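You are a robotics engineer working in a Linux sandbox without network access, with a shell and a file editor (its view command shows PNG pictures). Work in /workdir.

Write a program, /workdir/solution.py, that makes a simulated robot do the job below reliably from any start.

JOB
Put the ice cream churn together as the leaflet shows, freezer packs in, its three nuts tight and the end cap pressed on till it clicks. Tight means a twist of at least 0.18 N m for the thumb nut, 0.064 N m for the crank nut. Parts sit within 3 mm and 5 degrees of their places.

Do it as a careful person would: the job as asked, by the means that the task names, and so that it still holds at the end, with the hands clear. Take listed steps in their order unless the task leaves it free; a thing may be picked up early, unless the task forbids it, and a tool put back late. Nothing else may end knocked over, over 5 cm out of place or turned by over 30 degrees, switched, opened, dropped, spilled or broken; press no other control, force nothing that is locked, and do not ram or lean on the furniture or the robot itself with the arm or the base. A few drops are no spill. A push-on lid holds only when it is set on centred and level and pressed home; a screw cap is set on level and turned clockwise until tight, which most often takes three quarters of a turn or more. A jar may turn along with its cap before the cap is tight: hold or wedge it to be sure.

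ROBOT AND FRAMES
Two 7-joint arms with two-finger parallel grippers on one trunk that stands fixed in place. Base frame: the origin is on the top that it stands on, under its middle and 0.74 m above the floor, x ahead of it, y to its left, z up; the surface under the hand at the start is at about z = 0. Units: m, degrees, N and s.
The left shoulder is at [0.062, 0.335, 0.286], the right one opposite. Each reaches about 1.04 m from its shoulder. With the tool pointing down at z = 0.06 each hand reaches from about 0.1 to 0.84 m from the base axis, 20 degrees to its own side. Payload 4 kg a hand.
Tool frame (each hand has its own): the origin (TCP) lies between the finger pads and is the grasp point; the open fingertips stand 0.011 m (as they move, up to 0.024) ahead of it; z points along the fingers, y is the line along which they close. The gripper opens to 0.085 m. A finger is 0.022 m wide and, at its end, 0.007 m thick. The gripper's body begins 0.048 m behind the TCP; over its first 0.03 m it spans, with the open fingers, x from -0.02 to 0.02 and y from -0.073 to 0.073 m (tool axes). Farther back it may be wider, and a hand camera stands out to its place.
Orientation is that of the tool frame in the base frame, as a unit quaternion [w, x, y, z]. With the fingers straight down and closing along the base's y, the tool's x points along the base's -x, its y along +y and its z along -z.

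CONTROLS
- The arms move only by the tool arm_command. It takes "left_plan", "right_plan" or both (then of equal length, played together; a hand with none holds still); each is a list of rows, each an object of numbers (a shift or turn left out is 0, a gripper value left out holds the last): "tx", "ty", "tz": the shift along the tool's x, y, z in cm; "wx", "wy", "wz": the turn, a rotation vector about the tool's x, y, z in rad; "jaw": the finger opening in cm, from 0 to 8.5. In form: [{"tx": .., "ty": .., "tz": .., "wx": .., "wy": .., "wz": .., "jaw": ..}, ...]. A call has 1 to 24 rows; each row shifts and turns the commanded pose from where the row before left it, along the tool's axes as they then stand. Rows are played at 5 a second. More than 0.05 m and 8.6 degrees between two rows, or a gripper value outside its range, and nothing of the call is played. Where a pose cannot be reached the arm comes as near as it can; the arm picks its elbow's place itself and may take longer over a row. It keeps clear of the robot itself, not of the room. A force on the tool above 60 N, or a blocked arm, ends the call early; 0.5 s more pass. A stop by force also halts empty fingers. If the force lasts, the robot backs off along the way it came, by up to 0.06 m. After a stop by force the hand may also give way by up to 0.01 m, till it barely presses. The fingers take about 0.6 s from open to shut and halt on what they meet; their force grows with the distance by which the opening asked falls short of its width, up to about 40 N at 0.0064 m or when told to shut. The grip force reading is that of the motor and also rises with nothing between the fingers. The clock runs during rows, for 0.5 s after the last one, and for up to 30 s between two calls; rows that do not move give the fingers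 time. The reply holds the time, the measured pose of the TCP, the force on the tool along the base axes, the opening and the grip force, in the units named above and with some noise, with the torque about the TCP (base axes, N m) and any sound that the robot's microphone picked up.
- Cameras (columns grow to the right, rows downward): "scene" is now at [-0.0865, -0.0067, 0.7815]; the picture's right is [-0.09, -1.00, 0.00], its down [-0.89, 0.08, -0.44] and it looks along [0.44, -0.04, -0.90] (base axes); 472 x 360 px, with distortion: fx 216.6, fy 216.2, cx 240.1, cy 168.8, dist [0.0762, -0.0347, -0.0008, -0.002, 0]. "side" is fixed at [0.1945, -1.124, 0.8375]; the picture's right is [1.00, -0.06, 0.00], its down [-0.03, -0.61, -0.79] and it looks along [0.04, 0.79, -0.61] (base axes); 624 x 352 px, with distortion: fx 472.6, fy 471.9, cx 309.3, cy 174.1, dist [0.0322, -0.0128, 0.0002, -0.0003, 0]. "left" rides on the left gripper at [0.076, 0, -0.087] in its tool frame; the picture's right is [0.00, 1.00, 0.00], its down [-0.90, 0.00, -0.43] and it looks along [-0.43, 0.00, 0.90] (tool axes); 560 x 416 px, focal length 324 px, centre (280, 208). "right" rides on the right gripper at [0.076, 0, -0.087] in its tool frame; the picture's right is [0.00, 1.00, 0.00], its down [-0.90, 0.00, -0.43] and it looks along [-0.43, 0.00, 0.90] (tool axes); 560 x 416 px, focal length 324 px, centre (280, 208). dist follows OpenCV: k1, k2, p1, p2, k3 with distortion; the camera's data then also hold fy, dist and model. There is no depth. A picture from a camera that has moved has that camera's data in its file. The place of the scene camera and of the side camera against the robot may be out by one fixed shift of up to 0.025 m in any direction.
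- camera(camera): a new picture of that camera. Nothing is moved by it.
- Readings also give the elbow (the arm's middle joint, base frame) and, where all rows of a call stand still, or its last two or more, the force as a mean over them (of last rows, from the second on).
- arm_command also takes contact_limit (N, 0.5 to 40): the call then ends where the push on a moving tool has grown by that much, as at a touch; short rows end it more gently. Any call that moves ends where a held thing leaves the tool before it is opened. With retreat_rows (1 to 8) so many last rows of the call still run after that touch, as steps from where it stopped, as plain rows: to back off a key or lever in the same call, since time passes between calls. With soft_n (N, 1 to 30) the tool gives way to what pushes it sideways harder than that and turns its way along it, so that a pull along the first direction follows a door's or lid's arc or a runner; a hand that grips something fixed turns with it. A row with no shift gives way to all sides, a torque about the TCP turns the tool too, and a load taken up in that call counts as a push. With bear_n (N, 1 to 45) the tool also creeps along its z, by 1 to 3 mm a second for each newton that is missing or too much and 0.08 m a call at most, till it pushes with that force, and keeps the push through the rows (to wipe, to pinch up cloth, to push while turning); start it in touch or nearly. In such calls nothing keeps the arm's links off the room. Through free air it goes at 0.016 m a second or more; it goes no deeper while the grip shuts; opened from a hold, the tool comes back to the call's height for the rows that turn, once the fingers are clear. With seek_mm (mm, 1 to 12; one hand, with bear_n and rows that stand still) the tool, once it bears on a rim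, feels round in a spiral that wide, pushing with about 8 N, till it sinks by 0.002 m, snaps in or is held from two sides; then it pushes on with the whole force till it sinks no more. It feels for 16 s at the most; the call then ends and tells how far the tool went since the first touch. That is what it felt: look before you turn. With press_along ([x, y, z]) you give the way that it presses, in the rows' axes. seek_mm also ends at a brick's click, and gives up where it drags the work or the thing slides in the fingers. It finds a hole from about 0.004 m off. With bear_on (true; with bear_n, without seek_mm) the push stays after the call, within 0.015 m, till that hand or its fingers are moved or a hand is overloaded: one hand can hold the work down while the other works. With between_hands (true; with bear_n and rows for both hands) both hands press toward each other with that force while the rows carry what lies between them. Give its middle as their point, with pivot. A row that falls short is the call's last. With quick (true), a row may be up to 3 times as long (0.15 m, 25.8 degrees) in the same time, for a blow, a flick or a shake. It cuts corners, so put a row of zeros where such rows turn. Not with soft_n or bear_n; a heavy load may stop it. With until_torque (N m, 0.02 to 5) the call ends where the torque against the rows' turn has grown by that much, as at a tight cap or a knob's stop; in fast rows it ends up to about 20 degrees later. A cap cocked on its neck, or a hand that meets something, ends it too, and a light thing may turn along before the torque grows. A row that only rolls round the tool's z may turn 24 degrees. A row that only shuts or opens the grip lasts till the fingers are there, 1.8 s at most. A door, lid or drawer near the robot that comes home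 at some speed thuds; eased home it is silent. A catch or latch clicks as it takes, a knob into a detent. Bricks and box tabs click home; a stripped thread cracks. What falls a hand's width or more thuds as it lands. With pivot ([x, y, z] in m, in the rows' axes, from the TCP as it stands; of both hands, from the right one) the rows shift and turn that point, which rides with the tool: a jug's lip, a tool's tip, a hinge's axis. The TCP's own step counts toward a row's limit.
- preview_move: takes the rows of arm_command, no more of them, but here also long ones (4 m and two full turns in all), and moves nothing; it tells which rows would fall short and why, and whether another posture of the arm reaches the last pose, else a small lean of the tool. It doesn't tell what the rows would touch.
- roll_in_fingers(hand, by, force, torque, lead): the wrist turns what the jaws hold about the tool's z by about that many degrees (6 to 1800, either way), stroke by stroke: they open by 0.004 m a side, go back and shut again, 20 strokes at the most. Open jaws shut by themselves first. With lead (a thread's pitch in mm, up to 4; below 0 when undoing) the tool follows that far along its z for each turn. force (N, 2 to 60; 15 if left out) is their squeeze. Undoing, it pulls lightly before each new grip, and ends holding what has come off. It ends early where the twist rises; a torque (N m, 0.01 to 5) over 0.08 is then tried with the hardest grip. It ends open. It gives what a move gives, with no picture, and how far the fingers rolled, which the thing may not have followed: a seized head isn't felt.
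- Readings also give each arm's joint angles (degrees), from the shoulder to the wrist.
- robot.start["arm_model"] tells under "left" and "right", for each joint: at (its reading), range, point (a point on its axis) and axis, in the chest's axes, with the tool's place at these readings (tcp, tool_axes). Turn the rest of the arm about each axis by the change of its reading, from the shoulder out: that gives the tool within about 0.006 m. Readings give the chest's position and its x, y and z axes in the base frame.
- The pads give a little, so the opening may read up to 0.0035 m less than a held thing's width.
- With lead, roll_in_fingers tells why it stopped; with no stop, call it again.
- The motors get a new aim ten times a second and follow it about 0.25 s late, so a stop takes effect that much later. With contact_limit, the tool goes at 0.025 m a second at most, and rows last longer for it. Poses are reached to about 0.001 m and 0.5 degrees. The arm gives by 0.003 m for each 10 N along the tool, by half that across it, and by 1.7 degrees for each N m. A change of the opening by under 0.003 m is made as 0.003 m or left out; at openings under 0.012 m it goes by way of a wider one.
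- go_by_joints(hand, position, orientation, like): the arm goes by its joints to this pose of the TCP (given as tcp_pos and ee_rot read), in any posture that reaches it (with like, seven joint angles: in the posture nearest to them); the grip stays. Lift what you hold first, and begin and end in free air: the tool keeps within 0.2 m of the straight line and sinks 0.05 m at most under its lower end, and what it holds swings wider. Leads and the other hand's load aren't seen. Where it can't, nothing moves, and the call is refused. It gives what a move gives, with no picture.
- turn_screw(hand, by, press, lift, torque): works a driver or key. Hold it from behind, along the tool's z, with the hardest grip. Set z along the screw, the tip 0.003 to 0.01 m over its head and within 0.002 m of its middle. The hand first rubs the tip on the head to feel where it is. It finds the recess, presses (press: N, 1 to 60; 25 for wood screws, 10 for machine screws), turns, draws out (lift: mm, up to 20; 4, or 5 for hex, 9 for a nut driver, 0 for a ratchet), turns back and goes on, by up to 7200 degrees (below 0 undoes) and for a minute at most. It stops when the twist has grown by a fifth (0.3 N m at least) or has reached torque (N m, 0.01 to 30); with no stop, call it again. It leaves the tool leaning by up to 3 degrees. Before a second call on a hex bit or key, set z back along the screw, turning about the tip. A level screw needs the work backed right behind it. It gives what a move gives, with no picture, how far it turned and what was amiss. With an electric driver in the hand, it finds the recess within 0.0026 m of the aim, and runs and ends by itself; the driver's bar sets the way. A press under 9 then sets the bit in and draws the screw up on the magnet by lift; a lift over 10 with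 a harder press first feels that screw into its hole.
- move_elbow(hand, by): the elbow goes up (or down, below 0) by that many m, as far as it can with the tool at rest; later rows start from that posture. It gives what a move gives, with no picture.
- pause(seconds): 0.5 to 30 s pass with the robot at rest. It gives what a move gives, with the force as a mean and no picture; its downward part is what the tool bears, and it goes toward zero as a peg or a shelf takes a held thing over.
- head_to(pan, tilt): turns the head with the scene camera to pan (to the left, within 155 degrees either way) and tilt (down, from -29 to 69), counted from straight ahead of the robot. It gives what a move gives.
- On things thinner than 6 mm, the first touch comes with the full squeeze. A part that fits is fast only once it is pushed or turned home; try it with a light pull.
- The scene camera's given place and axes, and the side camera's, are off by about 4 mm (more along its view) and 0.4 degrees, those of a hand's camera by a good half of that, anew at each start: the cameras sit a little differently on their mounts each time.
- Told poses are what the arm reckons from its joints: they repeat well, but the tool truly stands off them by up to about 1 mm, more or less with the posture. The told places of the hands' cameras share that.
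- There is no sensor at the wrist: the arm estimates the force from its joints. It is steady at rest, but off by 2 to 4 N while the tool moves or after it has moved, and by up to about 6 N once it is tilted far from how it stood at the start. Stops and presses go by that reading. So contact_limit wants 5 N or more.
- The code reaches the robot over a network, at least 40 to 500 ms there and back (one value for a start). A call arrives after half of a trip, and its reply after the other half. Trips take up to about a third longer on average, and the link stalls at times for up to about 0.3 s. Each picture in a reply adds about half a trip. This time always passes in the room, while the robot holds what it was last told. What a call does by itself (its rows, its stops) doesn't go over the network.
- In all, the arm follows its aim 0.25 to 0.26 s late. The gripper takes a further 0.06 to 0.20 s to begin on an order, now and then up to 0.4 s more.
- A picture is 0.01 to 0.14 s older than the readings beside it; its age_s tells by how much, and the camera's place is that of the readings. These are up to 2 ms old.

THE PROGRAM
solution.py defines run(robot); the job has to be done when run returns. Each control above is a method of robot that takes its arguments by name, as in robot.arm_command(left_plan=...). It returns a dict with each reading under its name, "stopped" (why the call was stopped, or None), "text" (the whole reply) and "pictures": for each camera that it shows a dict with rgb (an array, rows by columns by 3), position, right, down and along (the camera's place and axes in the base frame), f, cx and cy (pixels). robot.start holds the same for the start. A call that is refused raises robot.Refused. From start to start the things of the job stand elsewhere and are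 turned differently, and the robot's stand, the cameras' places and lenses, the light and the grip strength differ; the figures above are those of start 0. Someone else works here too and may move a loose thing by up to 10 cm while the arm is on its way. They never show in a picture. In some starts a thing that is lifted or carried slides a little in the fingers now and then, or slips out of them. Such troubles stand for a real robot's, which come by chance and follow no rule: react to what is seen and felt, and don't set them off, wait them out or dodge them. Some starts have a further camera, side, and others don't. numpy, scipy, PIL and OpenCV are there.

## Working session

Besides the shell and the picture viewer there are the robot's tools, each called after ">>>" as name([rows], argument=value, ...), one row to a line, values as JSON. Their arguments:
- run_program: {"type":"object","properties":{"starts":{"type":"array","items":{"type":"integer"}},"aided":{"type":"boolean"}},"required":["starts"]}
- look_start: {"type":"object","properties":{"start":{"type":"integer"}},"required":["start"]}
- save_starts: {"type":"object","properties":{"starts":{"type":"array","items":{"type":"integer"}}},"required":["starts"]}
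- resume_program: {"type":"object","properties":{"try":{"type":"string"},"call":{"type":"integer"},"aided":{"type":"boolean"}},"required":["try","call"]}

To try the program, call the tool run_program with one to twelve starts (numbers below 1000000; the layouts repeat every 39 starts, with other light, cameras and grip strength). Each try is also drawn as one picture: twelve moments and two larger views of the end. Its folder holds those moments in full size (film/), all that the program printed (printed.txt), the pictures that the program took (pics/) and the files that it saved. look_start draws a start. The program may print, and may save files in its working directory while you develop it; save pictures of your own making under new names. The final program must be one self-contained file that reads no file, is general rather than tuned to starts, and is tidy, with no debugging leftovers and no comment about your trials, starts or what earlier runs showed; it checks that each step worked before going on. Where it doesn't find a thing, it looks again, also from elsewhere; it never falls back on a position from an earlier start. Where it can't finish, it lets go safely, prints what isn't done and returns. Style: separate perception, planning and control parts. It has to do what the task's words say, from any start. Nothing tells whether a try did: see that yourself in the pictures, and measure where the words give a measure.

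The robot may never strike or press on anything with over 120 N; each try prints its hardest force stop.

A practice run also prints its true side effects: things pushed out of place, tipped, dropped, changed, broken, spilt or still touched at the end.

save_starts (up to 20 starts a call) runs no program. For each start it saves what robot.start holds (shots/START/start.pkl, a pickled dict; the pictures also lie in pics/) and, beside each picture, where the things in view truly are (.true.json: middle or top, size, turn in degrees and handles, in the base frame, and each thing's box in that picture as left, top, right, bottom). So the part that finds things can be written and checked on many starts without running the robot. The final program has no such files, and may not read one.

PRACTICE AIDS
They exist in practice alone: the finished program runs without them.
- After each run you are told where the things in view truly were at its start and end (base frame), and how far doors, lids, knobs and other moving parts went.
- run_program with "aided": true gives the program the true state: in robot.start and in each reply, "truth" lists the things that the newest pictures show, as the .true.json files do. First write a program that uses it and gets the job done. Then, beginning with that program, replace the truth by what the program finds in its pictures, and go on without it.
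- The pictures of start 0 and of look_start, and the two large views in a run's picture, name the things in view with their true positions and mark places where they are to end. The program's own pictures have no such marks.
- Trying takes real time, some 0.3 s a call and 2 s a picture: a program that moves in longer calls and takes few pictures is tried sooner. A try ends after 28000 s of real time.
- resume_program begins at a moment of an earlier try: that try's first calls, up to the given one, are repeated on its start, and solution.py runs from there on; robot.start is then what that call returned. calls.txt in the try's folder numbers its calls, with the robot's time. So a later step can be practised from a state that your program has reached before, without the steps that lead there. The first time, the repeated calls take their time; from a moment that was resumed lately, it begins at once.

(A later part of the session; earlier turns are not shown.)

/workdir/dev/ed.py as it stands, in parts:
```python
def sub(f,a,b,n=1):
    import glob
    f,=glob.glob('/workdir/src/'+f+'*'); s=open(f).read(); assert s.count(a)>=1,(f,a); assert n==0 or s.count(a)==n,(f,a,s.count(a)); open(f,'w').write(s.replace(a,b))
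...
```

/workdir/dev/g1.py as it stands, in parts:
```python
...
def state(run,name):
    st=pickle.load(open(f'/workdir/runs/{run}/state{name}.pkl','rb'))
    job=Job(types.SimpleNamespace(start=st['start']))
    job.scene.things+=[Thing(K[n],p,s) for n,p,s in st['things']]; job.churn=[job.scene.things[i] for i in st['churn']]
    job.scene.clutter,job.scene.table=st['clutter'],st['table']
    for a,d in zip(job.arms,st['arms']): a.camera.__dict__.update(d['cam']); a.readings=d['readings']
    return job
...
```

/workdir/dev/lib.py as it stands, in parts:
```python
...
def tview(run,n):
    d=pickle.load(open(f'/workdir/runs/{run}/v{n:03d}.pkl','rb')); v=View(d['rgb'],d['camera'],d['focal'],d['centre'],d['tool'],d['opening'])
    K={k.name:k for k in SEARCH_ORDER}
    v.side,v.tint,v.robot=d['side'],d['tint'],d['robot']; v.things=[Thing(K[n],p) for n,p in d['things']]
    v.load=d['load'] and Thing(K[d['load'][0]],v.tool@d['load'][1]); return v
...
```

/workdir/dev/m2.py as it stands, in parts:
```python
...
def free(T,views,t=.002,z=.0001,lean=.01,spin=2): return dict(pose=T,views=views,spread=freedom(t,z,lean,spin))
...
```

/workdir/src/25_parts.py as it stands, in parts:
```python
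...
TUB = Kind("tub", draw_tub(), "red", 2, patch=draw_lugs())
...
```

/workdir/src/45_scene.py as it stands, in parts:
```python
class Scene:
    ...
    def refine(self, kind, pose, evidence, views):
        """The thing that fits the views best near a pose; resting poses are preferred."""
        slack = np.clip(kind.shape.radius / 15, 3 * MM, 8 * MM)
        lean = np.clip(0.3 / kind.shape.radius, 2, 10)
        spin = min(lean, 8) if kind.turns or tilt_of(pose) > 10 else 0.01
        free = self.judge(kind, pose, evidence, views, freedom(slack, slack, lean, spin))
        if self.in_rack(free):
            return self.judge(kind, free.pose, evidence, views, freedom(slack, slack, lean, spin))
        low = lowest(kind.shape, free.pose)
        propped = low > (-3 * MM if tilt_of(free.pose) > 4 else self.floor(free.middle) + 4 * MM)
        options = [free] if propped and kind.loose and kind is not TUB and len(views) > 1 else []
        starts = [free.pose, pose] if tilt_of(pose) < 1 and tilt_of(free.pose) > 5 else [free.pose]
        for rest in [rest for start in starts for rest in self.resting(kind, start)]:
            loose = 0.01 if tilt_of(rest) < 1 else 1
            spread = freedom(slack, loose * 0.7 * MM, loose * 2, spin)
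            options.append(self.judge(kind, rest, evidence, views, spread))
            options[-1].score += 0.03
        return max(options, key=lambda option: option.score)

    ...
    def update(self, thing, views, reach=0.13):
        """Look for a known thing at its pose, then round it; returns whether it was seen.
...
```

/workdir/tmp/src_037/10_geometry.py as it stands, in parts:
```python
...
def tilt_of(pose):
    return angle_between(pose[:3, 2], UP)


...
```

```bash
cd /workdir; cat dev/lib.py | head -120; cat dev/trace.py; cat dev/g1.py; cat dev/x_drop.py
```

```text
import glob,pickle,sys,time,json
import numpy as np, cv2
def loadsrc(g,upto='99'):
    for f in sorted(glob.glob('/workdir/src/*.py')):
        if f.split('/')[-1][:2]<=upto: exec(compile(open(f).read(),f,'exec'),g)
loadsrc(globals())
from PIL import Image
np.set_printoptions(precision=4,suppress=True,linewidth=170)
TOLD={'left':make_pose((turn('z',90)@turn('x',-25.46))[:3,:3],[0.0748,0.0012,-0.0870]),'right':make_pose((turn('z',90)@turn('x',-25.48))[:3,:3],[0.0767,0.00095,-0.0861])}
def rawview(d,h,width=0.0853,mount=None):
    R=np.array([d['right'],d['down'],d['along']]).T; u,s,vt=np.linalg.svd(R)
    cam=make_pose(u@vt,d['position']); tool=cam@inverse(TOLD[h])
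    v=View(np.ascontiguousarray(d['rgb']),cam if mount is None else tool@mount,d['f'],(d['cx']-0.5,d['cy']-0.5),tool,width); v.hand=h
    return v
def loadview(f,h=None,width=None,mounts=None):
    d=pickle.load(open(f,'rb')); h=h or d['hand']
    if width is None: width=d['width'] if 'width' in d else d['state'].get(h+'_width',0.0853)
    return rawview(d,h,width,mounts and mounts[h])
def overlay(view,items,scale=4,pad=12,box=None,grip=True,size=None):
    pts=[]
    for it in items:
        sh,pose=it[:2]
        c=Contours(sh,pose,view,(gripper_bodies(view) if grip else [])+[i[:2] for i in items if i is not it],2,3000); pts.append(c.pixels)
    allp=np.concatenate(pts)
    if box is None:
        if len(allp)==0: allp=np.array([[0,0],[559,415.]])
        box=np.r_[np.maximum(allp.min(0)-pad,0),np.minimum(allp.max(0)+pad,[560,416])].astype(int)
    im=view.rgb[box[1]:box[3],box[0]:box[2]]
    if size: scale=size/max(im.shape[:2])
    im=cv2.resize(im,None,fx=scale,fy=scale,interpolation=cv2.INTER_CUBIC)
    cols=[(0,255,0),(255,0,255),(0,255,255),(255,255,0)]
    for k,p in enumerate(pts):
        for u in p:
            q=((u-box[:2]+0.5)*scale-0.5).round().astype(int); cv2.rectangle(im,tuple(q),tuple(q+(scale>2)),cols[k%4],-1)
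    return im
def sheet(ims,out='/workdir/tmp/m.png',W=1800,labels=None):
    x=y=h=0; pos=[]
    for im in ims:
        if x+im.shape[1]>W and x: x=0;y+=h;h=0
        pos.append((x,y)); x+=im.shape[1]+2; h=max(h,im.shape[0]+2)
    S=np.zeros((y+h,max(p[0]+i.shape[1] for p,i in zip(pos,ims)),3),np.uint8)
    for k,((x,y),im) in enumerate(zip(pos,ims)):
        S[y:y+im.shape[0],x:x+im.shape[1]]=im
        if labels: cv2.putText(S,str(labels[k]),(x+2,y+12),0,0.42,(255,255,0),1,cv2.LINE_AA)
    Image.fromarray(S).save(out)
def pview(f):
    d=pickle.load(open(f,'rb')); v=View(d['rgb'],d['camera'],d['focal'],d['centre'],d['tool'],d['opening']); v.side=d.get('side'); return v
SURV={int(p.split('start')[1]):p for p in glob.glob('/workdir/runs/009_start*')+glob.glob('/workdir/runs/010_start*')}
def survey(s): return [pview(f) for f in sorted(glob.glob(SURV[s]+'/v??.pkl'))]
ALLT=pickle.load(open('/workdir/tmp/allt.pkl','rb'))
def tview(run,n):
    d=pickle.load(open(f'/workdir/runs/{run}/v{n:03d}.pkl','rb')); v=View(d['rgb'],d['camera'],d['focal'],d['centre'],d['tool'],d['opening'])
    K={k.name:k for k in SEARCH_ORDER}
    v.side,v.tint,v.robot=d['side'],d['tint'],d['robot']; v.things=[Thing(K[n],p) for n,p in d['things']]
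    v.load=d['load'] and Thing(K[d['load'][0]],v.tool@d['load'][1]); return v
def show(run,ns,ov=True,scale=1.0,W=1700):
    ims=[]
    for n in ns:
        v=tview(run,n); items=[t.body for t in v.things if t.kind.loose and v.frames(v.project(t.middle[None]),-150)[0]]+([v.load.body] if v.load else [])
        ims.append(overlay(v,items,scale=scale,box=np.array([0,0,560,416])) if ov and items else cv2.resize(v.rgb,None,fx=scale,fy=scale,interpolation=cv2.INTER_AREA if scale<1 else cv2.INTER_CUBIC))
    sheet(ims,W=W,labels=ns)
def zoom(run,n,name=None,size=400,pad=25,ov=True,pose=None):
    v=tview(run,n); c=[t for t in v.things if t.kind.name==name]
    t=min(c,key=lambda t:gap(t.pose,v.tool)) if c else v.load
    if pose is not None: t=Thing(t.kind,pose)
    p=v.project(apply(t.pose,t.kind.shape.corners)); box=np.r_[np.maximum(p.min(0)-pad,0),np.minimum(p.max(0)+pad,[560,416])].astype(int)
    if ov: return overlay(v,[t.body],box=box,size=size)
    im=v.rgb[box[1]:box[3],box[0]:box[2]]; s=size/max(im.shape[:2]); return cv2.resize(im,None,fx=s,fy=s,interpolation=cv2.INTER_CUBIC)
def sub(f,a,b,n=1):
    f='/workdir/src/'+f; s=open(f).read(); assert s.count(a)>=1,(f,a); assert n==0 or s.count(a)==n,(f,a,s.count(a)); open(f,'w').write(s.replace(a,b))
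def crop(run,n,p,r=0.04,size=300):
    v=tview(run,n) if isinstance(n,int) else n; p=np.array(p,float); u=v.project(p[None])[0]; h=r*v.focal/np.linalg.norm(v.camera[:3,3]-p)
    if not(0<u[0]<560 and 0<u[1]<416): return None
    s=size/(2*h); return cv2.warpAffine(v.rgb,np.array([[s,0,size/2-s*u[0]],[0,s,size/2-s*u[1]]]),(size,size),flags=cv2.INTER_CUBIC)
def crops(run,ns,p,r=0.04,size=300): return [(n,im) for n in ns if (im:=crop(run,n,p,r,size)) is not None]
def csheet(items,W=1500): sheet([i for _,i in items],labels=[n for n,_ in items],W=W)


# ---- development tracing
import pickle, os, time, traceback, resource, re
np.set_printoptions(precision=2, suppress=True, linewidth=200)
LOG = open('log.txt', 'w'); CALLS = [0]; NV = [0]; T0 = time.time(); SIM = [0]; START = [None]; EVENTS = []; TRUTH = [None]
def fmt(a):
    if isinstance(a, (float, np.floating)): return f'{a:.3g}'
    if isinstance(a, np.ndarray): return '[' + ' '.join(f'{x:.1f}' for x in a.ravel()) + ']'
    if isinstance(a, (tuple, list)): return '(' + ' '.join(map(fmt, a)) + ')'
    return str(a)
def note(*a): print(*map(fmt, a), file=LOG, flush=True)
def delta(a, b):
    """b against a: mm in the base frame and degrees"""
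    return fmt((b[:3, 3] - a[:3, 3]) / MM) + fmt(np.degrees(Rotation.from_matrix(b[:3, :3] @ a[:3, :3].T).as_rotvec()))
class Traced:
    def __init__(s, r): s._r = r; s.start = r.start; s.Refused = r.Refused
    def __getattr__(s, n):
        f = getattr(s._r, n)
        def g(**k):
            CALLS[0] += 1
            try: r = f(**k)
            except s.Refused as e: note('  REFUSED', n, e); raise
            SIM[0] = r.get('time', SIM[0]); TRUTH[0] = r.get('truth')
            extra = [l for l in r.get('text', '').split('\n') if l and not l.startswith(('stops so far', 'hardest press', 'left_', 'right_', 'time', 'chest', 'head', 'left joints', 'right joints'))]
            side = k.get('hand') or ('left' if 'left_plan' in k else 'right')
            if n == 'preview_move': note('  preview', '|'.join(extra)[:200])
            elif n != 'camera' and (r.get('stopped') or extra) and not (n[0] == 'r' and len(extra) == 2 and k['by'] == 540):
                txt = '|'.join(extra); st = r.get('stopped')
                if st and st in txt: st = ''
                note('  #', CALLS[0], n[:4], side[0], {a: b for a, b in k.items() if 'plan' not in a and a not in ('position', 'orientation', 'like', 'press_along', 'hand')}, 'F', np.array(r[side + '_wrist_force']), st or '', txt[:500])
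            return r
        return g
def wrapm(cls, name):
    def deco(f):
        old = getattr(cls, name); setattr(cls, name, lambda self, *a, **k: f(old, self, *a, **k))
    return deco
@wrapm(Worker, 'look')
def _(old, self, arm):
    v = old(self, arm); NV[0] += 1
    pickle.dump(dict(v.__dict__, side=arm.side, things=[(t.kind.name, t.pose) for t in self.scene.things], call=CALLS[0], truth=TRUTH[0],
                     load=arm.load and (arm.load.thing.kind.name, arm.load.in_hand, arm.load.hold.point)), open(f'v{NV[0]:03d}.pkl', 'wb'))
    return v
@wrapm(Scene, 'stock')
def _(old, self, views):
    old(self, views); note('stock', *[f'{t.kind.name}:{t.score:.2f}' + (f'/{tilt_of(t.pose):.0f}deg' if tilt_of(t.pose) > 2 else '') for t in self.things])
@wrapm(Scene, 'update')
def _(old, self, thing, views, *a):
    before = thing.pose; r = old(self, thing, views, *a); note('  update', f'v{NV[0]}', thing.kind.name, r, delta(before, thing.pose), 'tilt', tilt_of(thing.pose), 'score', thing.score); return r
@wrapm(Planner, 'transfer')
def _(old, self, things, seat):
    t0 = time.process_time(); t = old(self, things, seat)
    note('  plan', *([t.pick.arm.side, t.thing.middle / MM, 'pitch', t.pick.pitch, 'hold', t.pick.hold and t.thing.kind.holds.index(t.pick.hold), 'cost', t.cost, 'final' if t.goals.final else f'to {fmt(t.goal[:3, 3] / MM)} tilt {tilt_of(t.goal):.0f}'] if t else ['NONE']), f'{time.process_time() - t0:.1f}s'); return t
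@wrapm(Worker, 'grip')
def _(old, self, thing, pick):
    old(self, thing, pick); note('  grip', CALLS[0], 'w', pick.arm.opening / MM, delta(pick.tool, pick.arm.pose))
@wrapm(Worker, 'check_load')
def _(old, self, arm, view):
    before = arm.load.in_hand; f = old(self, arm, view); m = shift(*np.array(arm.load.hold.point) * MM)
    note('  inhand', f'v{NV[0]}', delta(before @ m, arm.load.in_hand @ m), 'sup', f.support, f.count); return f
@wrapm(Job, 'refit')
def _(old, self, arm, view, thing, spread, pose=None):
    f = old(self, arm, view, thing, spread, pose)
    if pose is None: note('    refit', f'v{NV[0]}', thing.kind.name, delta(thing.pose, f.pose), 'sup', f.support, f.count)
    return f
@wrapm(Job, 'measure')
def _(old, self, arm, seat, thing, lift):
    f = old(self, arm, seat, thing, lift); note('  measure', f'v{NV[0]}', thing.kind.name, delta(seat.place(thing.pose), f.pose), 'sup', f.support, f.count); return f
@wrapm(Job, 'lower')
def _(old, self, arm, seat):
    r = old(self, arm, seat); note('  lower', bool(r), 'short', self.shortfall(arm, seat) / MM, delta(seat.nearest(arm.part), arm.part)); return r
@wrapm(Arm, 'roll')
def _(old, self, *a):
    before = self.pose; r = old(self, *a); note('  roll', r, 'fingers rolled' in self.readings, delta(before, self.pose), 'z', self.pose[2, 3] / MM, 't', SIM[0]); return r
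@wrapm(Arm, 'swing_to')
def _(old, self, joints):
    try: old(self, joints)
    except Trouble: note('  swing', self.side, self.joints, joints); raise
@wrapm(Arm, 'press')
def _(old, self, force, *a, **k):
    before = self.pose; r = old(self, force, *a, **k); note("  press", force, self.heard_click, delta(before, self.pose), np.array(self.readings[self.side + "_wrist_force"])); return r
@wrapm(Worker, 'close_on')
def _(old, self, pick):
    try: old(self, pick)
    finally: note('  close', pick.arm.side, 'w', pick.arm.opening / MM)
@wrapm(Worker, 'search')
def _(old, self, kind, *a, **k):
    old(self, kind, *a, **k); t = self.scene.things[-1]; note('  found', f'v{NV[0]}', t.kind.name, t.middle / MM, 'tilt', tilt_of(t.pose), t.score); return t
_init = Exception.__init__
def _trouble(self, *a):
    _init(self, *a); note('  TROUBLE', CALLS[0], f'v{NV[0]}', *a); EVENTS.append(str(a[0]))
Trouble.__init__ = Failure.__init__ = _trouble
@wrapm(Job, 'prepared')
def _(old, job, seat):
    note('== step', len(job.churn), seat.kind.name, 'call', CALLS[0], f't {SIM[0]:.0f} real {time.time() - T0:.0f} rss', resource.getrusage(0).ru_maxrss // 1024)
    st = dict(things=[(t.kind.name, t.pose, t.score) for t in job.scene.things], churn=[job.scene.things.index(t) for t in job.churn], clutter=job.scene.clutter, table=job.scene.table,
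              arms=[dict(kin=a.kinematics.__dict__, cam=a.camera.__dict__, readings={k: v for k, v in a.readings.items() if k not in ('pictures',)}) for a in job.arms], call=CALLS[0], start=START[0])
    name = f'state{len(job.churn):02d}'
    while os.path.exists(name + '.pkl'): name += 'r'
    pickle.dump(st, open(name + '.pkl', 'wb'))
    return old(job, seat)
_job_init = Job.__init__
def _make(job, robot):
    if not (robot.start.get('time', 0) > 0 or 'arm_model' not in robot.start):
        START[0] = dict(robot.start, pictures={k: v for k, v in robot.start['pictures'].items() if k in ('left', 'right')}); return _job_init(job, robot)
    st = pickle.load(open(open('/workdir/tmp/resume.txt').read().strip(), 'rb')); K = {k.name: k for k in SEARCH_ORDER}
    robot.start = START[0] = st['start']; _job_init(job, robot)
    job.scene.things += [Thing(K[n], p, s) for n, p, s in st['things']]; job.churn = [job.scene.things[i] for i in st['churn']]
    job.scene.clutter, job.scene.table = st['clutter'], st['table']
    for a, d in zip(job.arms, st['arms']): a.camera.__dict__.update(d['cam']); a.readings = d['readings']
    CALLS[0] = st['call']
Job.__init__ = _make
_run = run
def run(robot):
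    try: _run(Traced(robot))
    except Exception as e:
        note(traceback.format_exc()); print('CRASH', repr(e))
    note('== end', CALLS[0], f't {SIM[0]:.0f} real {time.time() - T0:.0f} rss', resource.getrusage(0).ru_maxrss // 1024); print(len(EVENTS), 'troubles')
@wrapm(Job, 'assemble')
def _(old, self):
    try: old(self)
    except (Trouble, Failure): raise
    except Exception: note(traceback.format_exc()); raise
from lib import *
import types
K={k.name:k for k in SEARCH_ORDER}
def state(run,name):
    st=pickle.load(open(f'/workdir/runs/{run}/state{name}.pkl','rb'))
    job=Job(types.SimpleNamespace(start=st['start']))
    job.scene.things+=[Thing(K[n],p,s) for n,p,s in st['things']]; job.churn=[job.scene.things[i] for i in st['churn']]
    job.scene.clutter,job.scene.table=st['clutter'],st['table']
    for a,d in zip(job.arms,st['arms']): a.camera.__dict__.update(d['cam']); a.readings=d['readings']
    return job
def teleport(arm,tool,w=None):
    q=arm.kinematics.solve(tool); r=dict(arm.readings); x,y,z,ww=Rotation.from_matrix(tool[:3,:3]).as_quat()
    r[arm.side+'_ee_rot']=[ww,x,y,z]; r[arm.side+'_tcp_pos']=tool[:3,3]; r[arm.side+'_joint angles']=q
    if w is not None: r[arm.side+'_width']=w
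    arm.readings=r
if __name__=='__main__':
  for run,nm in (('027_start117','13r'),('027_start145','12r')):
    job=state(run,nm); L,R=job.arms
    print(run,'L',L.joints,L.parking_joints,L.readings['left_elbow'],'\n R',R.joints,R.kinematics.solve(R.pose),R.pose[:3,3],R.readings['right_elbow'], R.kinematics.forward(R.joints)[:2])
    sp=job.planner.space(R,posture=L.joints); print(sp.hand_room(R.pose,R.opening),sp.arm_room(R.kinematics,R.joints))

# ---- practice only: let parts fall on their way, to exercise the recovery
import random
RNG = random.Random(time.time()); DROPS = {}; ARMED = [False]; STEP = [0]; PDROP, NDROP = 0.75, 2
@wrapm(Worker, 'grip')
def _(old, self, thing, pick):
    old(self, thing, pick); STEP[0] = len(self.churn)
    ARMED[0] = RNG.random() < {CAN: 0, SHAFT: 0, PADDLE: 0.2, BRIDGE: 0.3, PACK: 0.45}.get(thing.kind, 0.7) and DROPS.get(STEP[0], 0) < (1 if thing.kind in (PACK, PADDLE, CAN, SHAFT, BRIDGE) else NDROP) and not self.scene.in_rack(thing)
@wrapm(Worker, 'check_load')
def _(old, self, arm, view):
    ARMED[0] = False; return old(self, arm, view)
@wrapm(Arm, 'swing_to')
def _(old, self, joints):
    if not (self.load and ARMED[0]): return old(self, joints)
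    ARMED[0] = False; DROPS[STEP[0]] = DROPS.get(STEP[0], 0) + 1
    old(self, self.joints + RNG.uniform(0.05, 0.6) * (joints - self.joints))
    load = self.load; load.thing.pose = self.part; self.lost, self.load = load.thing, None
    note('  DROP', load.thing.kind.name, load.thing.middle / MM, 'tilt', tilt_of(load.thing.pose))
    self.set_jaw(self.opening + 0.005)
    raise Trouble('let fall')
@wrapm(Job, 'screw')
def _(old, self, arm, seat, nut): arm.roll(360, seat.twist)
def _assemble(self):
    if not self.churn: self.persist(self.begin, 2)
    while len(self.churn) <= len(SEATS):
        n = len(self.churn); seat = SEATS[n - 1]; bad = 0
        for attempt in range(14):
            try: self.recover(); self.install_next(n + 1); break
            except Trouble as e:
                bad += 3 if 'nowhere' in str(e) else 1.5 if 'cannot be gripped' in str(e) else 0.5 * ('let fall' not in str(e))
                if bad >= 3: break
            except Failure: break
        if len(self.churn) == n:
            note('  GIVEN UP', seat.kind.name); print('given up', n, seat.kind.name)
            if seat.kind in (CAN, SHAFT, BRIDGE, CRANK) or any(a.load for a in self.arms): raise Failure('carrier lost')
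            for a in self.arms: a.lost = None
            t = Thing(seat.kind, replace(seat, parent=self.built(seat.carrier)).pose); self.churn.append(t); self.scene.things.append(t)
Job.assemble = _assemble
```

```bash
cd /workdir; awk '/^== step 6/{p=1} /^== step 7/{p=0} p' runs/038_start260/log.txt | cut -c1-220 | head -120
```

```text
== step 6 lid call 148 t 308 real 413 rss 210
  plan right [269.0 149.4 19.0] pitch 0 hold 0 cost 0.552 final 0.9s
  update v35 lid True [0.4 -0.9 0.0][0.0 -0.0 0.0] tilt 0.000159 score 0.904
  plan right [269.4 148.5 19.0] pitch 0 hold 0 cost 0.299 final 0.9s
  close right w 28
  grip 156 w 28 [0.5 0.3 0.2][-0.1 -0.0 -0.1]
  # 157 arm_ r {} F [-2.2 -0.9 -1.3]  heard: thud|stopped in row 7 (right hand): the held thing left the tool; the commanded pose is now the measured one
  TROUBLE 157 v35 the lid slipped out of the fingers
  found v39 lid [269.5 149.5 19.0] tilt 7.64e-05 0.912
== step 6 lid call 167 t 341 real 446 rss 211
  plan right [269.5 149.5 19.0] pitch 0 hold 0 cost 0.34 final 0.9s
  update v40 lid True [0.3 -0.8 -0.0][0.0 -0.0 0.0] tilt 0.000227 score 0.914
  plan right [269.8 148.7 19.0] pitch 0 hold 0 cost 0.314 final 0.9s
  close right w 28
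  grip 174 w 28 [-0.0 -0.2 0.0][-0.1 0.1 0.4]
  DROP lid [283.3 108.4 184.5] tilt 0.23
  # 177 arm_ r {} F [-0.7 -0.2 -0.1]  heard: thud
  TROUBLE 177 v40 let fall
  found v44 lid [283.8 110.1 25.6] tilt 9.5 0.894
== step 6 lid call 187 t 375 real 478 rss 211
  plan right [283.8 110.1 25.6] pitch 0 hold 0 cost 0.42 final 0.8s
  update v45 lid True [0.2 -0.1 -6.7][7.5 8.7 118.7] tilt 2.01e-05 score 0.612
  plan right [283.7 108.2 19.0] pitch 0 hold 0 cost 0.427 final 1.1s
  # 193 arm_ r {'contact_limit': 7} F [0.3 -0.2 1.3]  stopped in row 5 (right hand): the force on the tool changed by as much as was asked; the commanded pose now lies on the row's line, as far along as the tool got
  TROUBLE 194 v45 the right hand missed its grip
  close right w 41.6
  update v46 lid True [0.2 -0.3 -0.0][-0.0 0.0 101.2] tilt 9.3e-05 score 0.611
== step 6 lid call 195 t 391 real 494 rss 212
  plan right [283.9 107.9 19.0] pitch 0 hold 0 cost 0.305 final 1.1s
  update v47 lid True [0.2 0.2 -0.0][-0.0 0.0 -0.0] tilt 0.00013 score 0.621
  plan right [284.0 108.1 19.0] pitch 0 hold 0 cost 0.258 final 1.1s
  # 200 arm_ r {'contact_limit': 7} F [-1.1 -1.8 0.4]  stopped in row 5 (right hand): the force on the tool changed by as much as was asked; the commanded pose now lies on the row's line, as far along as the tool got
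  TROUBLE 201 v47 the right hand missed its grip
  close right w 41.6
  update v48 lid True [0.3 -0.3 0.0][0.0 -0.0 -0.0] tilt 0.00011 score 0.621
== step 6 lid call 202 t 405 real 508 rss 212
  plan right [284.3 107.8 19.0] pitch 0 hold 0 cost 0.316 final 1.1s
  update v49 lid True [-0.2 0.3 -0.0][0.0 -0.0 -38.6] tilt 7.66e-05 score 0.626
  plan right [284.1 108.0 19.0] pitch 0 hold 0 cost 0.272 final 1.1s
  # 207 arm_ r {'contact_limit': 7} F [-0.8 -0.8 2.3]  stopped in row 6 (right hand): the force on the tool changed by as much as was asked; the commanded pose now lies on the row's line, as far along as the tool got
  TROUBLE 208 v49 the right hand missed its grip
  close right w 41.6
  update v50 lid True [-0.1 -0.2 0.0][0.0 0.0 0.0] tilt 7.7e-05 score 0.627
== step 6 lid call 209 t 420 real 523 rss 212
  plan right [284.0 107.8 19.0] pitch 0 hold 0 cost 0.763 final 1.2s
  update v51 lid True [0.2 3.2 -0.0][0.0 0.0 178.4] tilt 4.21e-05 score 0.607
  plan right [284.2 111.0 19.0] pitch 0 hold 0 cost 0.418 final 1.1s
  # 214 arm_ r {'contact_limit': 7} F [-0.5 0.4 1.7]  stopped in row 6 (right hand): the force on the tool changed by as much as was asked; the commanded pose now lies on the row's line, as far along as the tool got
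  TROUBLE 215 v51 the right hand missed its grip
  close right w 41.6
  update v52 lid True [-0.4 -0.8 -0.0][0.0 -0.0 0.0] tilt 4.53e-05 score 0.604
== step 6 lid call 216 t 438 real 541 rss 215
  plan right [283.8 110.2 19.0] pitch 0 hold 0 cost 0.584 final 1.1s
  update v53 lid True [0.2 -3.0 0.0][-0.0 0.0 -0.0] tilt 7.66e-05 score 0.642
  plan left [284.0 107.2 19.0] pitch 0 hold 0 cost 1.41 final 1.3s
  update v54 lid True [-0.8 2.3 0.3][-6.3 -0.6 -37.6] tilt 6.2 score 0.668
  update v55 lid True [0.6 -2.9 7.1][-4.6 0.5 0.0] tilt 10.8 score 0.89
  plan right [284.2 108.6 26.2] pitch 0 hold 0 cost 1.38 final 0.9s
  update v56 lid True [0.3 0.6 -7.4][3.3 16.3 176.2] tilt 7.24e-05 score 0.643
  plan left [284.2 107.2 19.0] pitch 0 hold 0 cost 1.38 final 1.4s
  update v57 lid True [-0.4 4.3 0.0][0.0 -0.0 0.1] tilt 3.95e-05 score 0.622
  plan left [283.8 111.4 19.0] pitch 0 hold 0 cost 0.395 final 1.3s
  # 245 arm_ l {'contact_limit': 7} F [-0.9 0.5 1.8]  stopped in row 5 (left hand): the force on the tool changed by as much as was asked; the commanded pose now lies on the row's line, as far along as the tool got
  TROUBLE 246 v57 the left hand missed its grip
  close left w 41.6
  update v58 lid True [-0.1 -0.4 0.0][-0.0 -0.0 -139.3] tilt 3.6e-05 score 0.617
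  GIVEN UP lid
```

```bash
cd /workdir/dev; cat ed.py; cat restock.py; export OMP_NUM_THREADS=1 OPENBLAS_NUM_THREADS=1; python - <<'E'
from ed import *
sub('45','''        options = [free] if propped and kind.loose and kind is not TUB and len(views) > 1 else []
''','''        options = [free] if propped and kind.loose and kind is not TUB else []
        free.score -= 0.15 * (len(views) == 1)
''')
E
cat > t1.py <<'E'
from g1 import *
run='038_start260'
job=state(run,'06rr')
for n in (45,56):
    v=tview(run,n); job.scene.things=v.things
    t=[t for t in v.things if t.kind.name=='lid'][0]
    print(t.middle,tilt_of(t.pose)); print(job.scene.update(t,[v]),t.middle,tilt_of(t.pose),t.score)
E
python t1.py
```

```text
def sub(f,a,b,n=1):
    import glob
    f,=glob.glob('/workdir/src/'+f+'*'); s=open(f).read(); assert s.count(a)>=1,(f,a); assert n==0 or s.count(a)==n,(f,a,s.count(a)); open(f,'w').write(s.replace(a,b))
def between(f,a,b,new):
    """replace from the start of a up to (not including) b"""
    import glob
    f,=glob.glob('/workdir/src/'+f+'*'); s=open(f).read(); assert s.count(a)==1,(f,a,s.count(a)); i=s.index(a); j=s.index(b,i+1) if b else len(s); open(f,'w').write(s[:i]+new+s[j:])
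from g1 import *
for run in sys.argv[1:]:
    job=state(run,'01'); old=job.scene; views=[]
    for n in range(1,40):
        v=tview(run,n)
        if v.things: break
        v.tint=job.arms[v.side=='right'].camera.tint; views.append(v)
    t0=time.process_time(); sc=Scene(); sc.outline_table(views); sc.stock(views); out=[]
    for t in old.things:
        c=sc.all_of(t.kind)
        if not c: out.append(f'MISSING {t.kind.name}'); continue
        m=min(c,key=lambda o:np.linalg.norm(o.middle-t.middle)); d=np.linalg.norm(m.middle-t.middle)*1000; a=angle_between(m.pose[:3,2],t.pose[:3,2]); y=angle_between(m.pose[:3,0],t.pose[:3,0])*(t.kind.turns==1)
        if d>1.5 or a>3 or y>3 or abs(m.score-t.score)>0.06: out.append(f'{t.kind.name} d{d:.1f} a{a:.0f} y{y:.0f} {t.score:.2f}->{m.score:.2f}')
    extra=[(k.name,round(f.score,2),sc.in_rack(f)) for k in (THUMB_NUT,CRANK_NUT) if (f:=sc.find(k,views))]
    print(run,len(views),len(sc.things),out,extra,f'{time.process_time()-t0:.0f}s',flush=True)
[0.2838 0.1101 0.0256] 9.500281018737459
True [0.284  0.1094 0.0259] 10.766494006243702 0.7412182778095981
[0.2842 0.1086 0.0262] 10.761460672311129
True [0.2838 0.1084 0.026 ] 10.841880598648073 0.7422943261617049
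```

```bash
cd /workdir; cat src/40_find.py src/55_space.py
```

```text
# ======================================================================================
# Perception: finding things by colour, outline and edges
# ======================================================================================

def ramp(values, start, end):
    return np.clip((values - start) / (end - start), 0, 1)


def neutral(a, b):
    return ramp(a + b, -0.14, -0.28) * ramp(a + b, -0.8, -0.65)


COLOURS = {
    "wood": lambda a, b, light, dip: ramp(np.hypot(a + 0.03, b), 0.2, 0.13),
    "print": lambda a, b, light, dip: ramp(np.hypot(a + 0.03, b), 0.13, 0.2),
    "plywood": lambda a, b, light, dip: ramp(a - b, -0.035, -0.07)
    * ramp(np.hypot(a, b), 0.2, 0.14),
    "grey": lambda a, b, light, dip: neutral(a, b),
    "pale": lambda a, b, light, dip: neutral(a, b) * ramp(light, -0.7, -0.3),
    "black": lambda a, b, light, dip: neutral(a - 0.08, b) * ramp(light, -0.2, -0.5)
    * ramp(dip, 0.15, 0.4),
    "brown": lambda a, b, light, dip: ramp(1.5 * a - 0.5 * b, 0.05, 0.11) * ramp(a - b, 0.3, 0.2)
    * ramp(dip, 0.0, 0.15),
    "red": lambda a, b, light, dip: ramp(a - b, 0.2, 0.4),
    "yellow": lambda a, b, light, dip: ramp(b - a, 0.22, 0.42) * ramp(a, -0.3, -0.2),
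    "green": lambda a, b, light, dip: ramp(a, -0.25, -0.45) * ramp(b - 0.25 * a, -0.04, 0.06),
    "blue": lambda a, b, light, dip: ramp(a + b, -0.5, -0.75) * ramp(b - 0.25 * a, -0.16, -0.24),
    "teal": lambda a, b, light, dip: ramp(a, -0.35, -0.5)
    * ramp(abs(b - 0.25 * a + 0.11), 0.11, 0.07),
}


def tones(rgb):
    """Red against green, green against blue and brightness, all as logarithms."""
    logs = np.log(cv2.GaussianBlur(rgb.astype(np.float32), (0, 0), 0.6) + 4)
    return cv2.transform(logs, np.float32([[1, -1, 0], [0, 1, -1], [1 / 3, 1 / 3, 1 / 3]]))


def table_tint(views):
    """The commonest warm tint in pictures of the table, which sets a camera's white balance."""
    tints = np.concatenate([tones(view.rgb)[::4, ::4, :2].reshape(-1, 2) for view in views])
    counts, a, b = np.histogram2d(*tints.T, bins=50, range=[(0.1, 0.45), (0.1, 0.45)])
    row, column = np.unravel_index(cv2.GaussianBlur(counts, (0, 0), 2).argmax(), counts.shape)
    return np.median(tints[np.linalg.norm(tints - [a[row], b[column]], axis=1) < 0.04], axis=0)


@lru_cache(maxsize=60)
def colour_map(view, colour):
    """How much each pixel of a view has a colour, from 0 to 1, measured against the table."""
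    a, b, light = cv2.split(tones(view.rgb) - np.float32([*view.tint, 0]))
    wood = np.hypot(a + 0.04, b) < 0.1
    light -= np.median(light[wood] if wood.mean() > 0.02 else light)
    width = int(0.035 * view.focal / max(view.eye[2] - 0.02, 0.1)) | 1
    dip = cv2.morphologyEx(light, cv2.MORPH_BLACKHAT, np.ones((width, width), np.uint8))
    return COLOURS[colour](a, b, light, dip).astype(np.float32)


def fill_hulls(size, outlines):
    mask = np.zeros(size, np.uint8)
    for outline in outlines:
        corners = (np.clip(outline, -30000, 30000) * 16).astype(np.int32)
        cv2.fillConvexPoly(mask, cv2.convexHull(corners), 1, shift=4)
    return mask


def piece_ahead(view, hull):
    """The piece of a convex point set that lies in front of a camera."""
    depth = view.local(hull)[:, 2] - 0.02
    front, back = np.nonzero(np.outer(depth > 0, depth <= 0))
    share = depth[front] / (depth[front] - depth[back])
    return np.r_[hull[depth > 0], hull[front] + share[:, None] * (hull[back] - hull[front])]


def silhouette(view, hulls, grow=0):
    """Mask of convex point sets in a view."""
    pieces = [piece_ahead(view, hull) for hull in hulls]
    mask = fill_hulls(view.rgb.shape[:2], [view.project(piece) for piece in pieces if len(piece)])
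    return cv2.dilate(mask, np.ones((2 * grow + 1, 2 * grow + 1), np.uint8))


def hulls_of(shape, pose):
    return [apply(pose, hull) for hull in shape.hulls]


class Grid:
    """Square cells in a level plane about a middle point; columns run along x and rows along y."""

    def __init__(self, middle, half, cell):
        counts = np.ceil(np.broadcast_to(half, 2) / cell).astype(int)
        self.cell, self.size = cell, tuple(2 * counts[::-1] + 1)
        self.corner = np.array(middle, float) - np.r_[counts * cell, 0]

    def point(self, row, column):
        return self.corner + np.array([column, row, 0]) * self.cell

    def peak(self, values):
        return self.point(*np.unravel_index(values.argmax(), values.shape))

    def _mapping(self, view):
        rays = view.camera[:3, :3].T @ np.c_[np.eye(3)[:, :2] * self.cell, self.corner - view.eye]
        return np.r_[rays[:2] * view.focal + np.outer(view.centre, rays[2]), rays[2:]]

    def sample(self, view, image):
        """An image of a view, laid onto the plane."""
        return cv2.warpPerspective(image, self._mapping(view), self.size[::-1],
                                   flags=cv2.INTER_LINEAR | cv2.WARP_INVERSE_MAP)

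    def show(self, view, values):
        """Values of the cells as they appear in a view."""
        return cv2.warpPerspective(values, self._mapping(view), view.rgb.shape[1::-1])

    def shadow(self, hulls, eye):
        """The cells that convex point sets cover as seen from the eye."""
        rays = [hull - eye for hull in hulls]
        cast = [eye + ray * (self.corner[2] - eye[2]) / np.minimum(ray[:, 2:], -0.02)
                for ray in rays]
        return fill_hulls(self.size, [(hull - self.corner)[:, :2] / self.cell for hull in cast])


class Evidence:
    """Where a colour shows in some views, within the table and beside known bodies."""

    def __init__(self, colour, views, hulls, grid, table):
        self.views = list(views)
        self.open = {view: (grid.show(view, table) > silhouette(view, hulls + view.robot, 2))
                     .astype(np.float32) for view in views}
        self.colour = {view: colour_map(view, colour) * self.open[view] for view in views}

    def share(self, grid):
        """For each cell, the share of the views that show the colour there."""
        seen = sum(grid.sample(view, self.open[view]) for view in self.views)
        return sum(grid.sample(view, self.colour[view]) for view in self.views) / (seen + 0.3)

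    def best_views(self, points, count):
        """The nearest views among those that show most of the points."""
        def merit(view):
            pixels = view.project(points)
            column, row = pixels[view.frames(pixels)].astype(int).T
            distance = np.linalg.norm(points.mean(0) - view.eye)
            return self.open[view][row, column].sum() / len(points) / distance
        merits = {view: merit(view) for view in self.views}
        ranked = sorted(self.views, key=merits.get, reverse=True)
        return [view for view in ranked[:count] if merits[view] > 0.15 * merits[ranked[0]]]

    def match(self, patch, pose, views):
        """How well a patch is filled with the colour, less how much spills round it."""
        totals = np.zeros((2, 2))
        for view in views:
            inside = silhouette(view, hulls_of(patch, pose))
            near, far = (cv2.dilate(inside, np.ones((n, n), np.uint8)) for n in (3, 9))
            for total, mask in zip(totals, (inside > 0, far > near)):
                seen = max(self.open[view][mask].sum(), 0.5 * mask.sum())
                total += self.colour[view][mask].sum(), seen
        filled, spilt = totals[:, 0] / (totals[:, 1] + 15)
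        return filled - spilt


def colour_share(kind, pose, view):
    """The share of a kind's outline at a pose that has its colour in a view."""
    inside = silhouette(view, hulls_of(kind.patch, pose))
    return (colour_map(view, kind.colour) * inside).sum() / max(inside.sum(), 1)


def wrong_end(kind, pose, views):
    """A penalty if a part with one closed end does not show its dark hole as its pose says."""
    disc = np.array([(x, y, 0) for x in range(-5, 6) for y in range(-5, 6) if x * x + y * y < 28])
    misfits = []
    for view in views if kind in (CAP, CRANK_NUT) else []:
        facing = unit(view.eye - pose[:3, 3]) @ pose[:3, 2]
        pixels = view.project(apply(pose, disc * MM + (facing > 0) * kind.shape.high[2] * UP))
        if abs(facing) > 0.35 and gap(view.camera, pose) < 0.35 and view.frames(pixels).all():
            light = cv2.remap(view.rgb, np.float32([pixels]), None, cv2.INTER_LINEAR).mean(2) + 4
            evenness = np.divide(*np.percentile(light, [10, 80]))
            misfits.append(ramp(evenness, 0.6, 0.4 if facing > 0 else 0.8))
    return 0.15 * sum(misfits) / max(len(misfits), 1)


def doubt(kind, pose, views):
    """What speaks against a pose; a collar neck up also shows all lines of an upright one."""
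    neck_up = kind in (THUMB_NUT, BUSHING) and tilt_of(pose) > 120
    return (-0.02 if neck_up else 0.02 * tilt_of(pose) / 90) + wrong_end(kind, pose, views)


@dataclass(eq=False)
class Thing:
    kind: Kind
    pose: np.ndarray
    score: float = 0.0

    @property
    def body(self):
        return self.kind.shape, self.pose

    @property
    def middle(self):
        return apply(self.pose, self.kind.shape.middle)


@lru_cache(maxsize=None)
def attitudes(kind):
    """The rotations in which a kind is looked for."""
    step = 15 if kind.shape.radius < 0.08 else 6
    found = []
    for rest in kind.rests:
        period = 360 if abs(rest[2, 2]) < 0.999 else 360 // kind.turns if kind.turns else 1
        found += [turn("z", yaw) @ rest for yaw in range(0, period, step if kind.turns else 20)]
    return found


def leaning_poses():
    """Poses in the tub of a shaft with its foot on the socket, in the can or beside the can."""
    for foot, height, rim, offsets in ((0, 25, 37, (0,)), (28, 16, 37, range(120, 241, 30)),
                                       (62, FLOOR, 79, range(-75, 76, 25))):
        for angle, offset in itertools.product(range(0, 360, 15), offsets):
            start = foot * heading_vector(angle + offset) + height * UP
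            axis = rim * heading_vector(angle) + 128 * UP - start
            lean = turn("z", bearing(axis)) @ turn("y", angle_between(axis, UP))
            yield metres(shift(*start) @ lean)


def lowest(shape, pose):
    return apply(pose, shape.corners)[:, 2].min()


def set_on(shape, pose, level):
    return raised(pose, level - lowest(shape, pose))


def centred(shape, attitude, point):
    """The pose of a shape in an attitude with its middle at a point."""
    return shift(*point - apply(attitude, shape.middle)) @ attitude


def guess_poses(kind, evidence, spot, level):
    """Poses near a spot, best first, in which the kind's outline covers the most of its colour."""
    patch = kind.patch
    slack = 0.01 + 0.8 * np.linalg.norm((patch.high - patch.low)[:2]) / 2
    cell = np.clip(patch.radius / 25, 0.8 * MM, 4 * MM)
    views = evidence.best_views(spot + 0.5 * np.r_[np.eye(3), -np.eye(3)] * slack, 3)
    if not views:
        return []
    stamp = Grid(spot, 1.2 * patch.radius, cell)
    window = Grid(spot, 1.2 * patch.radius + slack, cell)
    fields = [window.sample(view, evidence.colour[view] - 0.4 * evidence.open[view])
              for view in views]
    guesses = []
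    for attitude in attitudes(kind):
        pose = set_on(kind.shape, centred(patch, attitude, spot), level)
        hulls = hulls_of(patch, pose)
        votes = sum(cv2.matchTemplate(values, stamp.shadow(hulls, view.eye).astype(np.float32),
                                      cv2.TM_CCORR) for view, values in zip(views, fields))
        offset = window.peak(votes) - stamp.corner
        guesses.append((votes.max(), shift(*offset) @ pose))
    return [pose for _, pose in sorted(guesses, key=lambda guess: -guess[0])]


# ======================================================================================
# Planning: room for a hand, its load and its arm
# ======================================================================================

class Solid:
    """A union of convex bodies whose distance from points can be told."""

    FAR = 0.03

    def __init__(self, hulls):
        planes = [np.unique(ConvexHull(hull).equations.round(5), axis=0) for hull in hulls]
        self.starts = np.cumsum([0] + [len(group) for group in planes[:-1]])
        self.planes = np.concatenate(planes).astype(np.float32)
        self.corners = np.concatenate(hulls)
        self.low, self.high = self.corners.min(0) - self.FAR, self.corners.max(0) + self.FAR

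    def distance(self, pose, points):
        local = apply(inverse(pose), points).astype(np.float32)
        local = local[((local > self.low) & (local < self.high)).all(1)]
        heights = self.planes[:, :3] @ local.T + self.planes[:, 3:]
        return float(np.maximum.reduceat(heights, self.starts).min(initial=self.FAR))


@lru_cache(maxsize=None)
def hand_solid(millimetres):
    return Solid(hand_hulls(millimetres * MM))


@lru_cache(maxsize=None)
def part_solid(kind):
    return Solid([kind.shape.corners])


def scattered(hull, count=400):
    """Points on the surface of a convex body."""
    faces = hull[ConvexHull(hull).simplices]
    weights = np.random.default_rng(0).dirichlet((1, 1, 1), count)
    return np.r_[hull, np.einsum("nk,nkj->nj", weights, faces[np.arange(count) % len(faces)])]


class Space:
    """The things round an arm as points, dense near a focus, and the floor under them.

    The robot keeps a gripper at least BERTH away from the other arm's shoulder.
    """

    BERTH = 0.135

    def __init__(self, scene, things, fixtures, shoulder, focus=None):
        self.scene, self.wall, self.shoulder = scene, scene.wall, shoulder
        cloths = [scattered(hull) for hull in scene.clutter]
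        for dent in scene.dents:
            cloths = [cloth[np.hypot(*(cloth - dent).T[:2]) > 0.06] for cloth in cloths]
        groups = [*fixtures, *cloths]
        for thing in things:
            groups.append(apply(thing.pose, thing.kind.shape.coarse))
            if focus is not None:
                fine = apply(thing.pose, thing.kind.shape.fine)
                groups.append(fine[np.linalg.norm(fine - focus, axis=1) < 0.09])
        points = np.concatenate(groups)
        self.points = points[points[:, 2] > (BOARD + 1) * MM]
        self.tall = self.points[self.points[:, 2] > 0.2]
        if focus is not None:
            self.points = self.points[np.linalg.norm(self.points - focus, axis=1) < 0.5]

    def floor_room(self, solid, pose):
        corners = apply(pose, solid.corners)
        corners = corners[corners[:, 2] < corners[:, 2].min() + BOARD * MM]
        around = 3 * MM * np.array([(1, 0, 0), (-1, 0, 0), (0, 1, 0), (0, -1, 0)])
        return (corners[:, 2] - self.scene.floor(corners + around[:, None])).min()

    def wall_room(self, solid, pose):
        return self.wall - (solid.corners @ pose[0, :3]).max() - pose[0, 3]

    def hand_room(self, tool, opening):
        hand = hand_solid(round(opening / MM))
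        berth = np.linalg.norm(apply(tool, -0.06 * UP) - self.shoulder) - self.BERTH
        return min(hand.distance(tool, self.points), self.wall_room(hand, tool), berth)

    def load_room(self, tool, load):
        """Distance from all things of a load, which is given as (kind, pose in the tool frame)."""
        return part_solid(load[0]).distance(tool @ load[1], self.points)

    def arm_room(self, kinematics, joints):
        """Distance of the upper arm's outer part and of the forearm from the tall things."""
        elbow, wrist, _ = kinematics.forward(joints)
        rooms = []
        for a, b in ((0.6 * kinematics.shoulder + 0.4 * elbow, elbow), (elbow, wrist)):
            along = np.clip((self.tall - a) @ (b - a) / ((b - a) @ (b - a)), 0, 1)
            rooms.append(np.linalg.norm(self.tall - a - along[:, None] * (b - a), axis=1).min())
        return min(*rooms, self.wall - max(wrist[0], elbow[0])) - LINK_RADIUS

    def room(self, kinematics, joints, opening, load):
        """The least room of the hand, the arm and a load."""
        tool = kinematics.forward(joints)[2]
        rooms = [self.hand_room(tool, opening), 4 * self.arm_room(kinematics, joints),
                 self.floor_room(hand_solid(round(opening / MM)), tool)]
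        if load:
            solid, pose = part_solid(load[0]), tool @ load[1]
            rooms += [self.load_room(tool, load), self.floor_room(solid, pose),
                      self.wall_room(solid, pose)]
        return min(rooms)

    def passable(self, kinematics, path, opening, load, room):
        """Whether a path keeps some room; with none asked for, it may lead out of a tight spot."""
        need = room or -np.inf
        for joints in path:
            here = self.room(kinematics, joints, opening, load)
            if here < need:
                return False
            need = room or min(max(need, here - 1.5 * MM), 2 * MM)
        return True


def joint_path(start, end):
    turns = abs(end - start)
    return np.linspace(start, end, int(turns[:6].max() / 3 + turns[6] / 12) + 2)


def hops(kinematics, start, end):
    """A move of the joints, cut up so that the tool keeps near a straight line in each piece."""
    path = np.array([kinematics.forward(joints)[2][:3, 3] for joints in np.linspace(start, end, 9)])
    line = np.linspace(path[0], path[-1], 9)
    if np.linalg.norm(path - line, axis=1).max() < 0.13 and \
            path[:, 2].min() > line[:, 2].min() - 0.035:
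        return [end]
    middle = (start + end) / 2
    return hops(kinematics, start, middle) + hops(kinematics, middle, end)


class Router:
    """Finds ways for an arm: straight up, across by the joints and straight down again."""

    TOP = 0.5

    def __init__(self, space, kinematics, opening, load):
        self.space, self.kinematics, self.opening, self.load = space, kinematics, opening, load

    def is_free(self, a, b, room):
        return self.space.passable(self.kinematics, joint_path(a, b), self.opening, self.load, room)

    def rooms(self, tool):
        """The room of the hand and that of its load."""
        return np.array([self.space.hand_room(tool, self.opening),
                         self.space.load_room(tool, self.load) if self.load else Solid.FAR])

    def rises(self, joints, least=0.0, most=TOP):
        """Postures on the hand's way straight up, as (height, joints), between two rises."""
        tool, solve = self.kinematics.forward(joints)[2], self.kinematics.solve
        rooms = np.minimum(self.rooms(tool), [0.003, 0]) - [0.002, 0.003]
        below = next(posture for posture in (solve(tool, joints), solve(tool), joints)
                     if posture is not None)
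        found = [(tool[2, 3], joints)]
        for rise in np.arange(0.03, min(self.TOP - tool[2, 3], most), 0.03):
            above = solve(raised(tool, rise), below)
            if above is None or abs(above - below).max() > 60 or (
                    self.rooms(raised(tool, rise)) < rooms).any():
                break
            found.append((tool[2, 3] + rise, above))
            below = above
        return found[min(round(least / 0.03), len(found) - 1):]

    def across(self, starts, ends, room):
        """The lowest free move between two columns of postures, or None."""
        tried = set()
        for height in sorted(height for height, _ in starts + ends):
            pair = tuple(max(sum(z <= height for z, _ in column) - 1, 0)
                         for column in (starts, ends))
            stops = [starts[pair[0]][1], ends[pair[1]][1]]
            if pair not in tried and self.is_free(*stops, room):
                return stops
            tried.add(pair)
        return None

    def climb(self, column, room):
        """A free move from a column of postures to one high above the table, or None."""
        foot = self.kinematics.shoulder * [1, 1, 0]
        angle = bearing(self.kinematics.forward(column[0][1])[2][:3, 3] - foot)
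        for (_, low), aside, reach in itertools.product(column, (0, 30, -30), (0.33, 0.45)):
            place = foot + reach * heading_vector(angle + aside) + 0.42 * UP
            high = self.kinematics.solve(shift(*place) @ pointing(angle + aside))
            if high is not None and self.is_free(low, high := np.r_[high[:6], low[6]], room):
                return [low, high]
        return None

    def route(self, joints, target, least, most):
        """The posture to rise to and those to swing through toward a target, or None.

        A small load that only goes a short way needs less room, and so stays nearer the table.
        """
        end = self.kinematics.solve(target)
        if end is None or self.space.hand_room(target, self.opening) < 0:
            return None
        starts, ends = self.rises(joints, least, most), self.rises(end, least)
        nimble = self.load is not None and self.load[0].shape.radius < 0.03 and gap(
            self.kinematics.forward(joints)[2], target) < 0.25
        for room in (0.02, 0.008, 0.002, 0)[int(nimble):]:
            stops = self.across(starts, ends, room)
            if not stops and (out := self.climb(starts, room)) and (back := self.climb(ends, room)):
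                stops = out + back[::-1] if self.is_free(out[1], back[1], room) else None
            if stops:
                return stops[0], [hop for a, b in zip(stops, stops[1:])
                                  for hop in hops(self.kinematics, a, b)]
        return None
```

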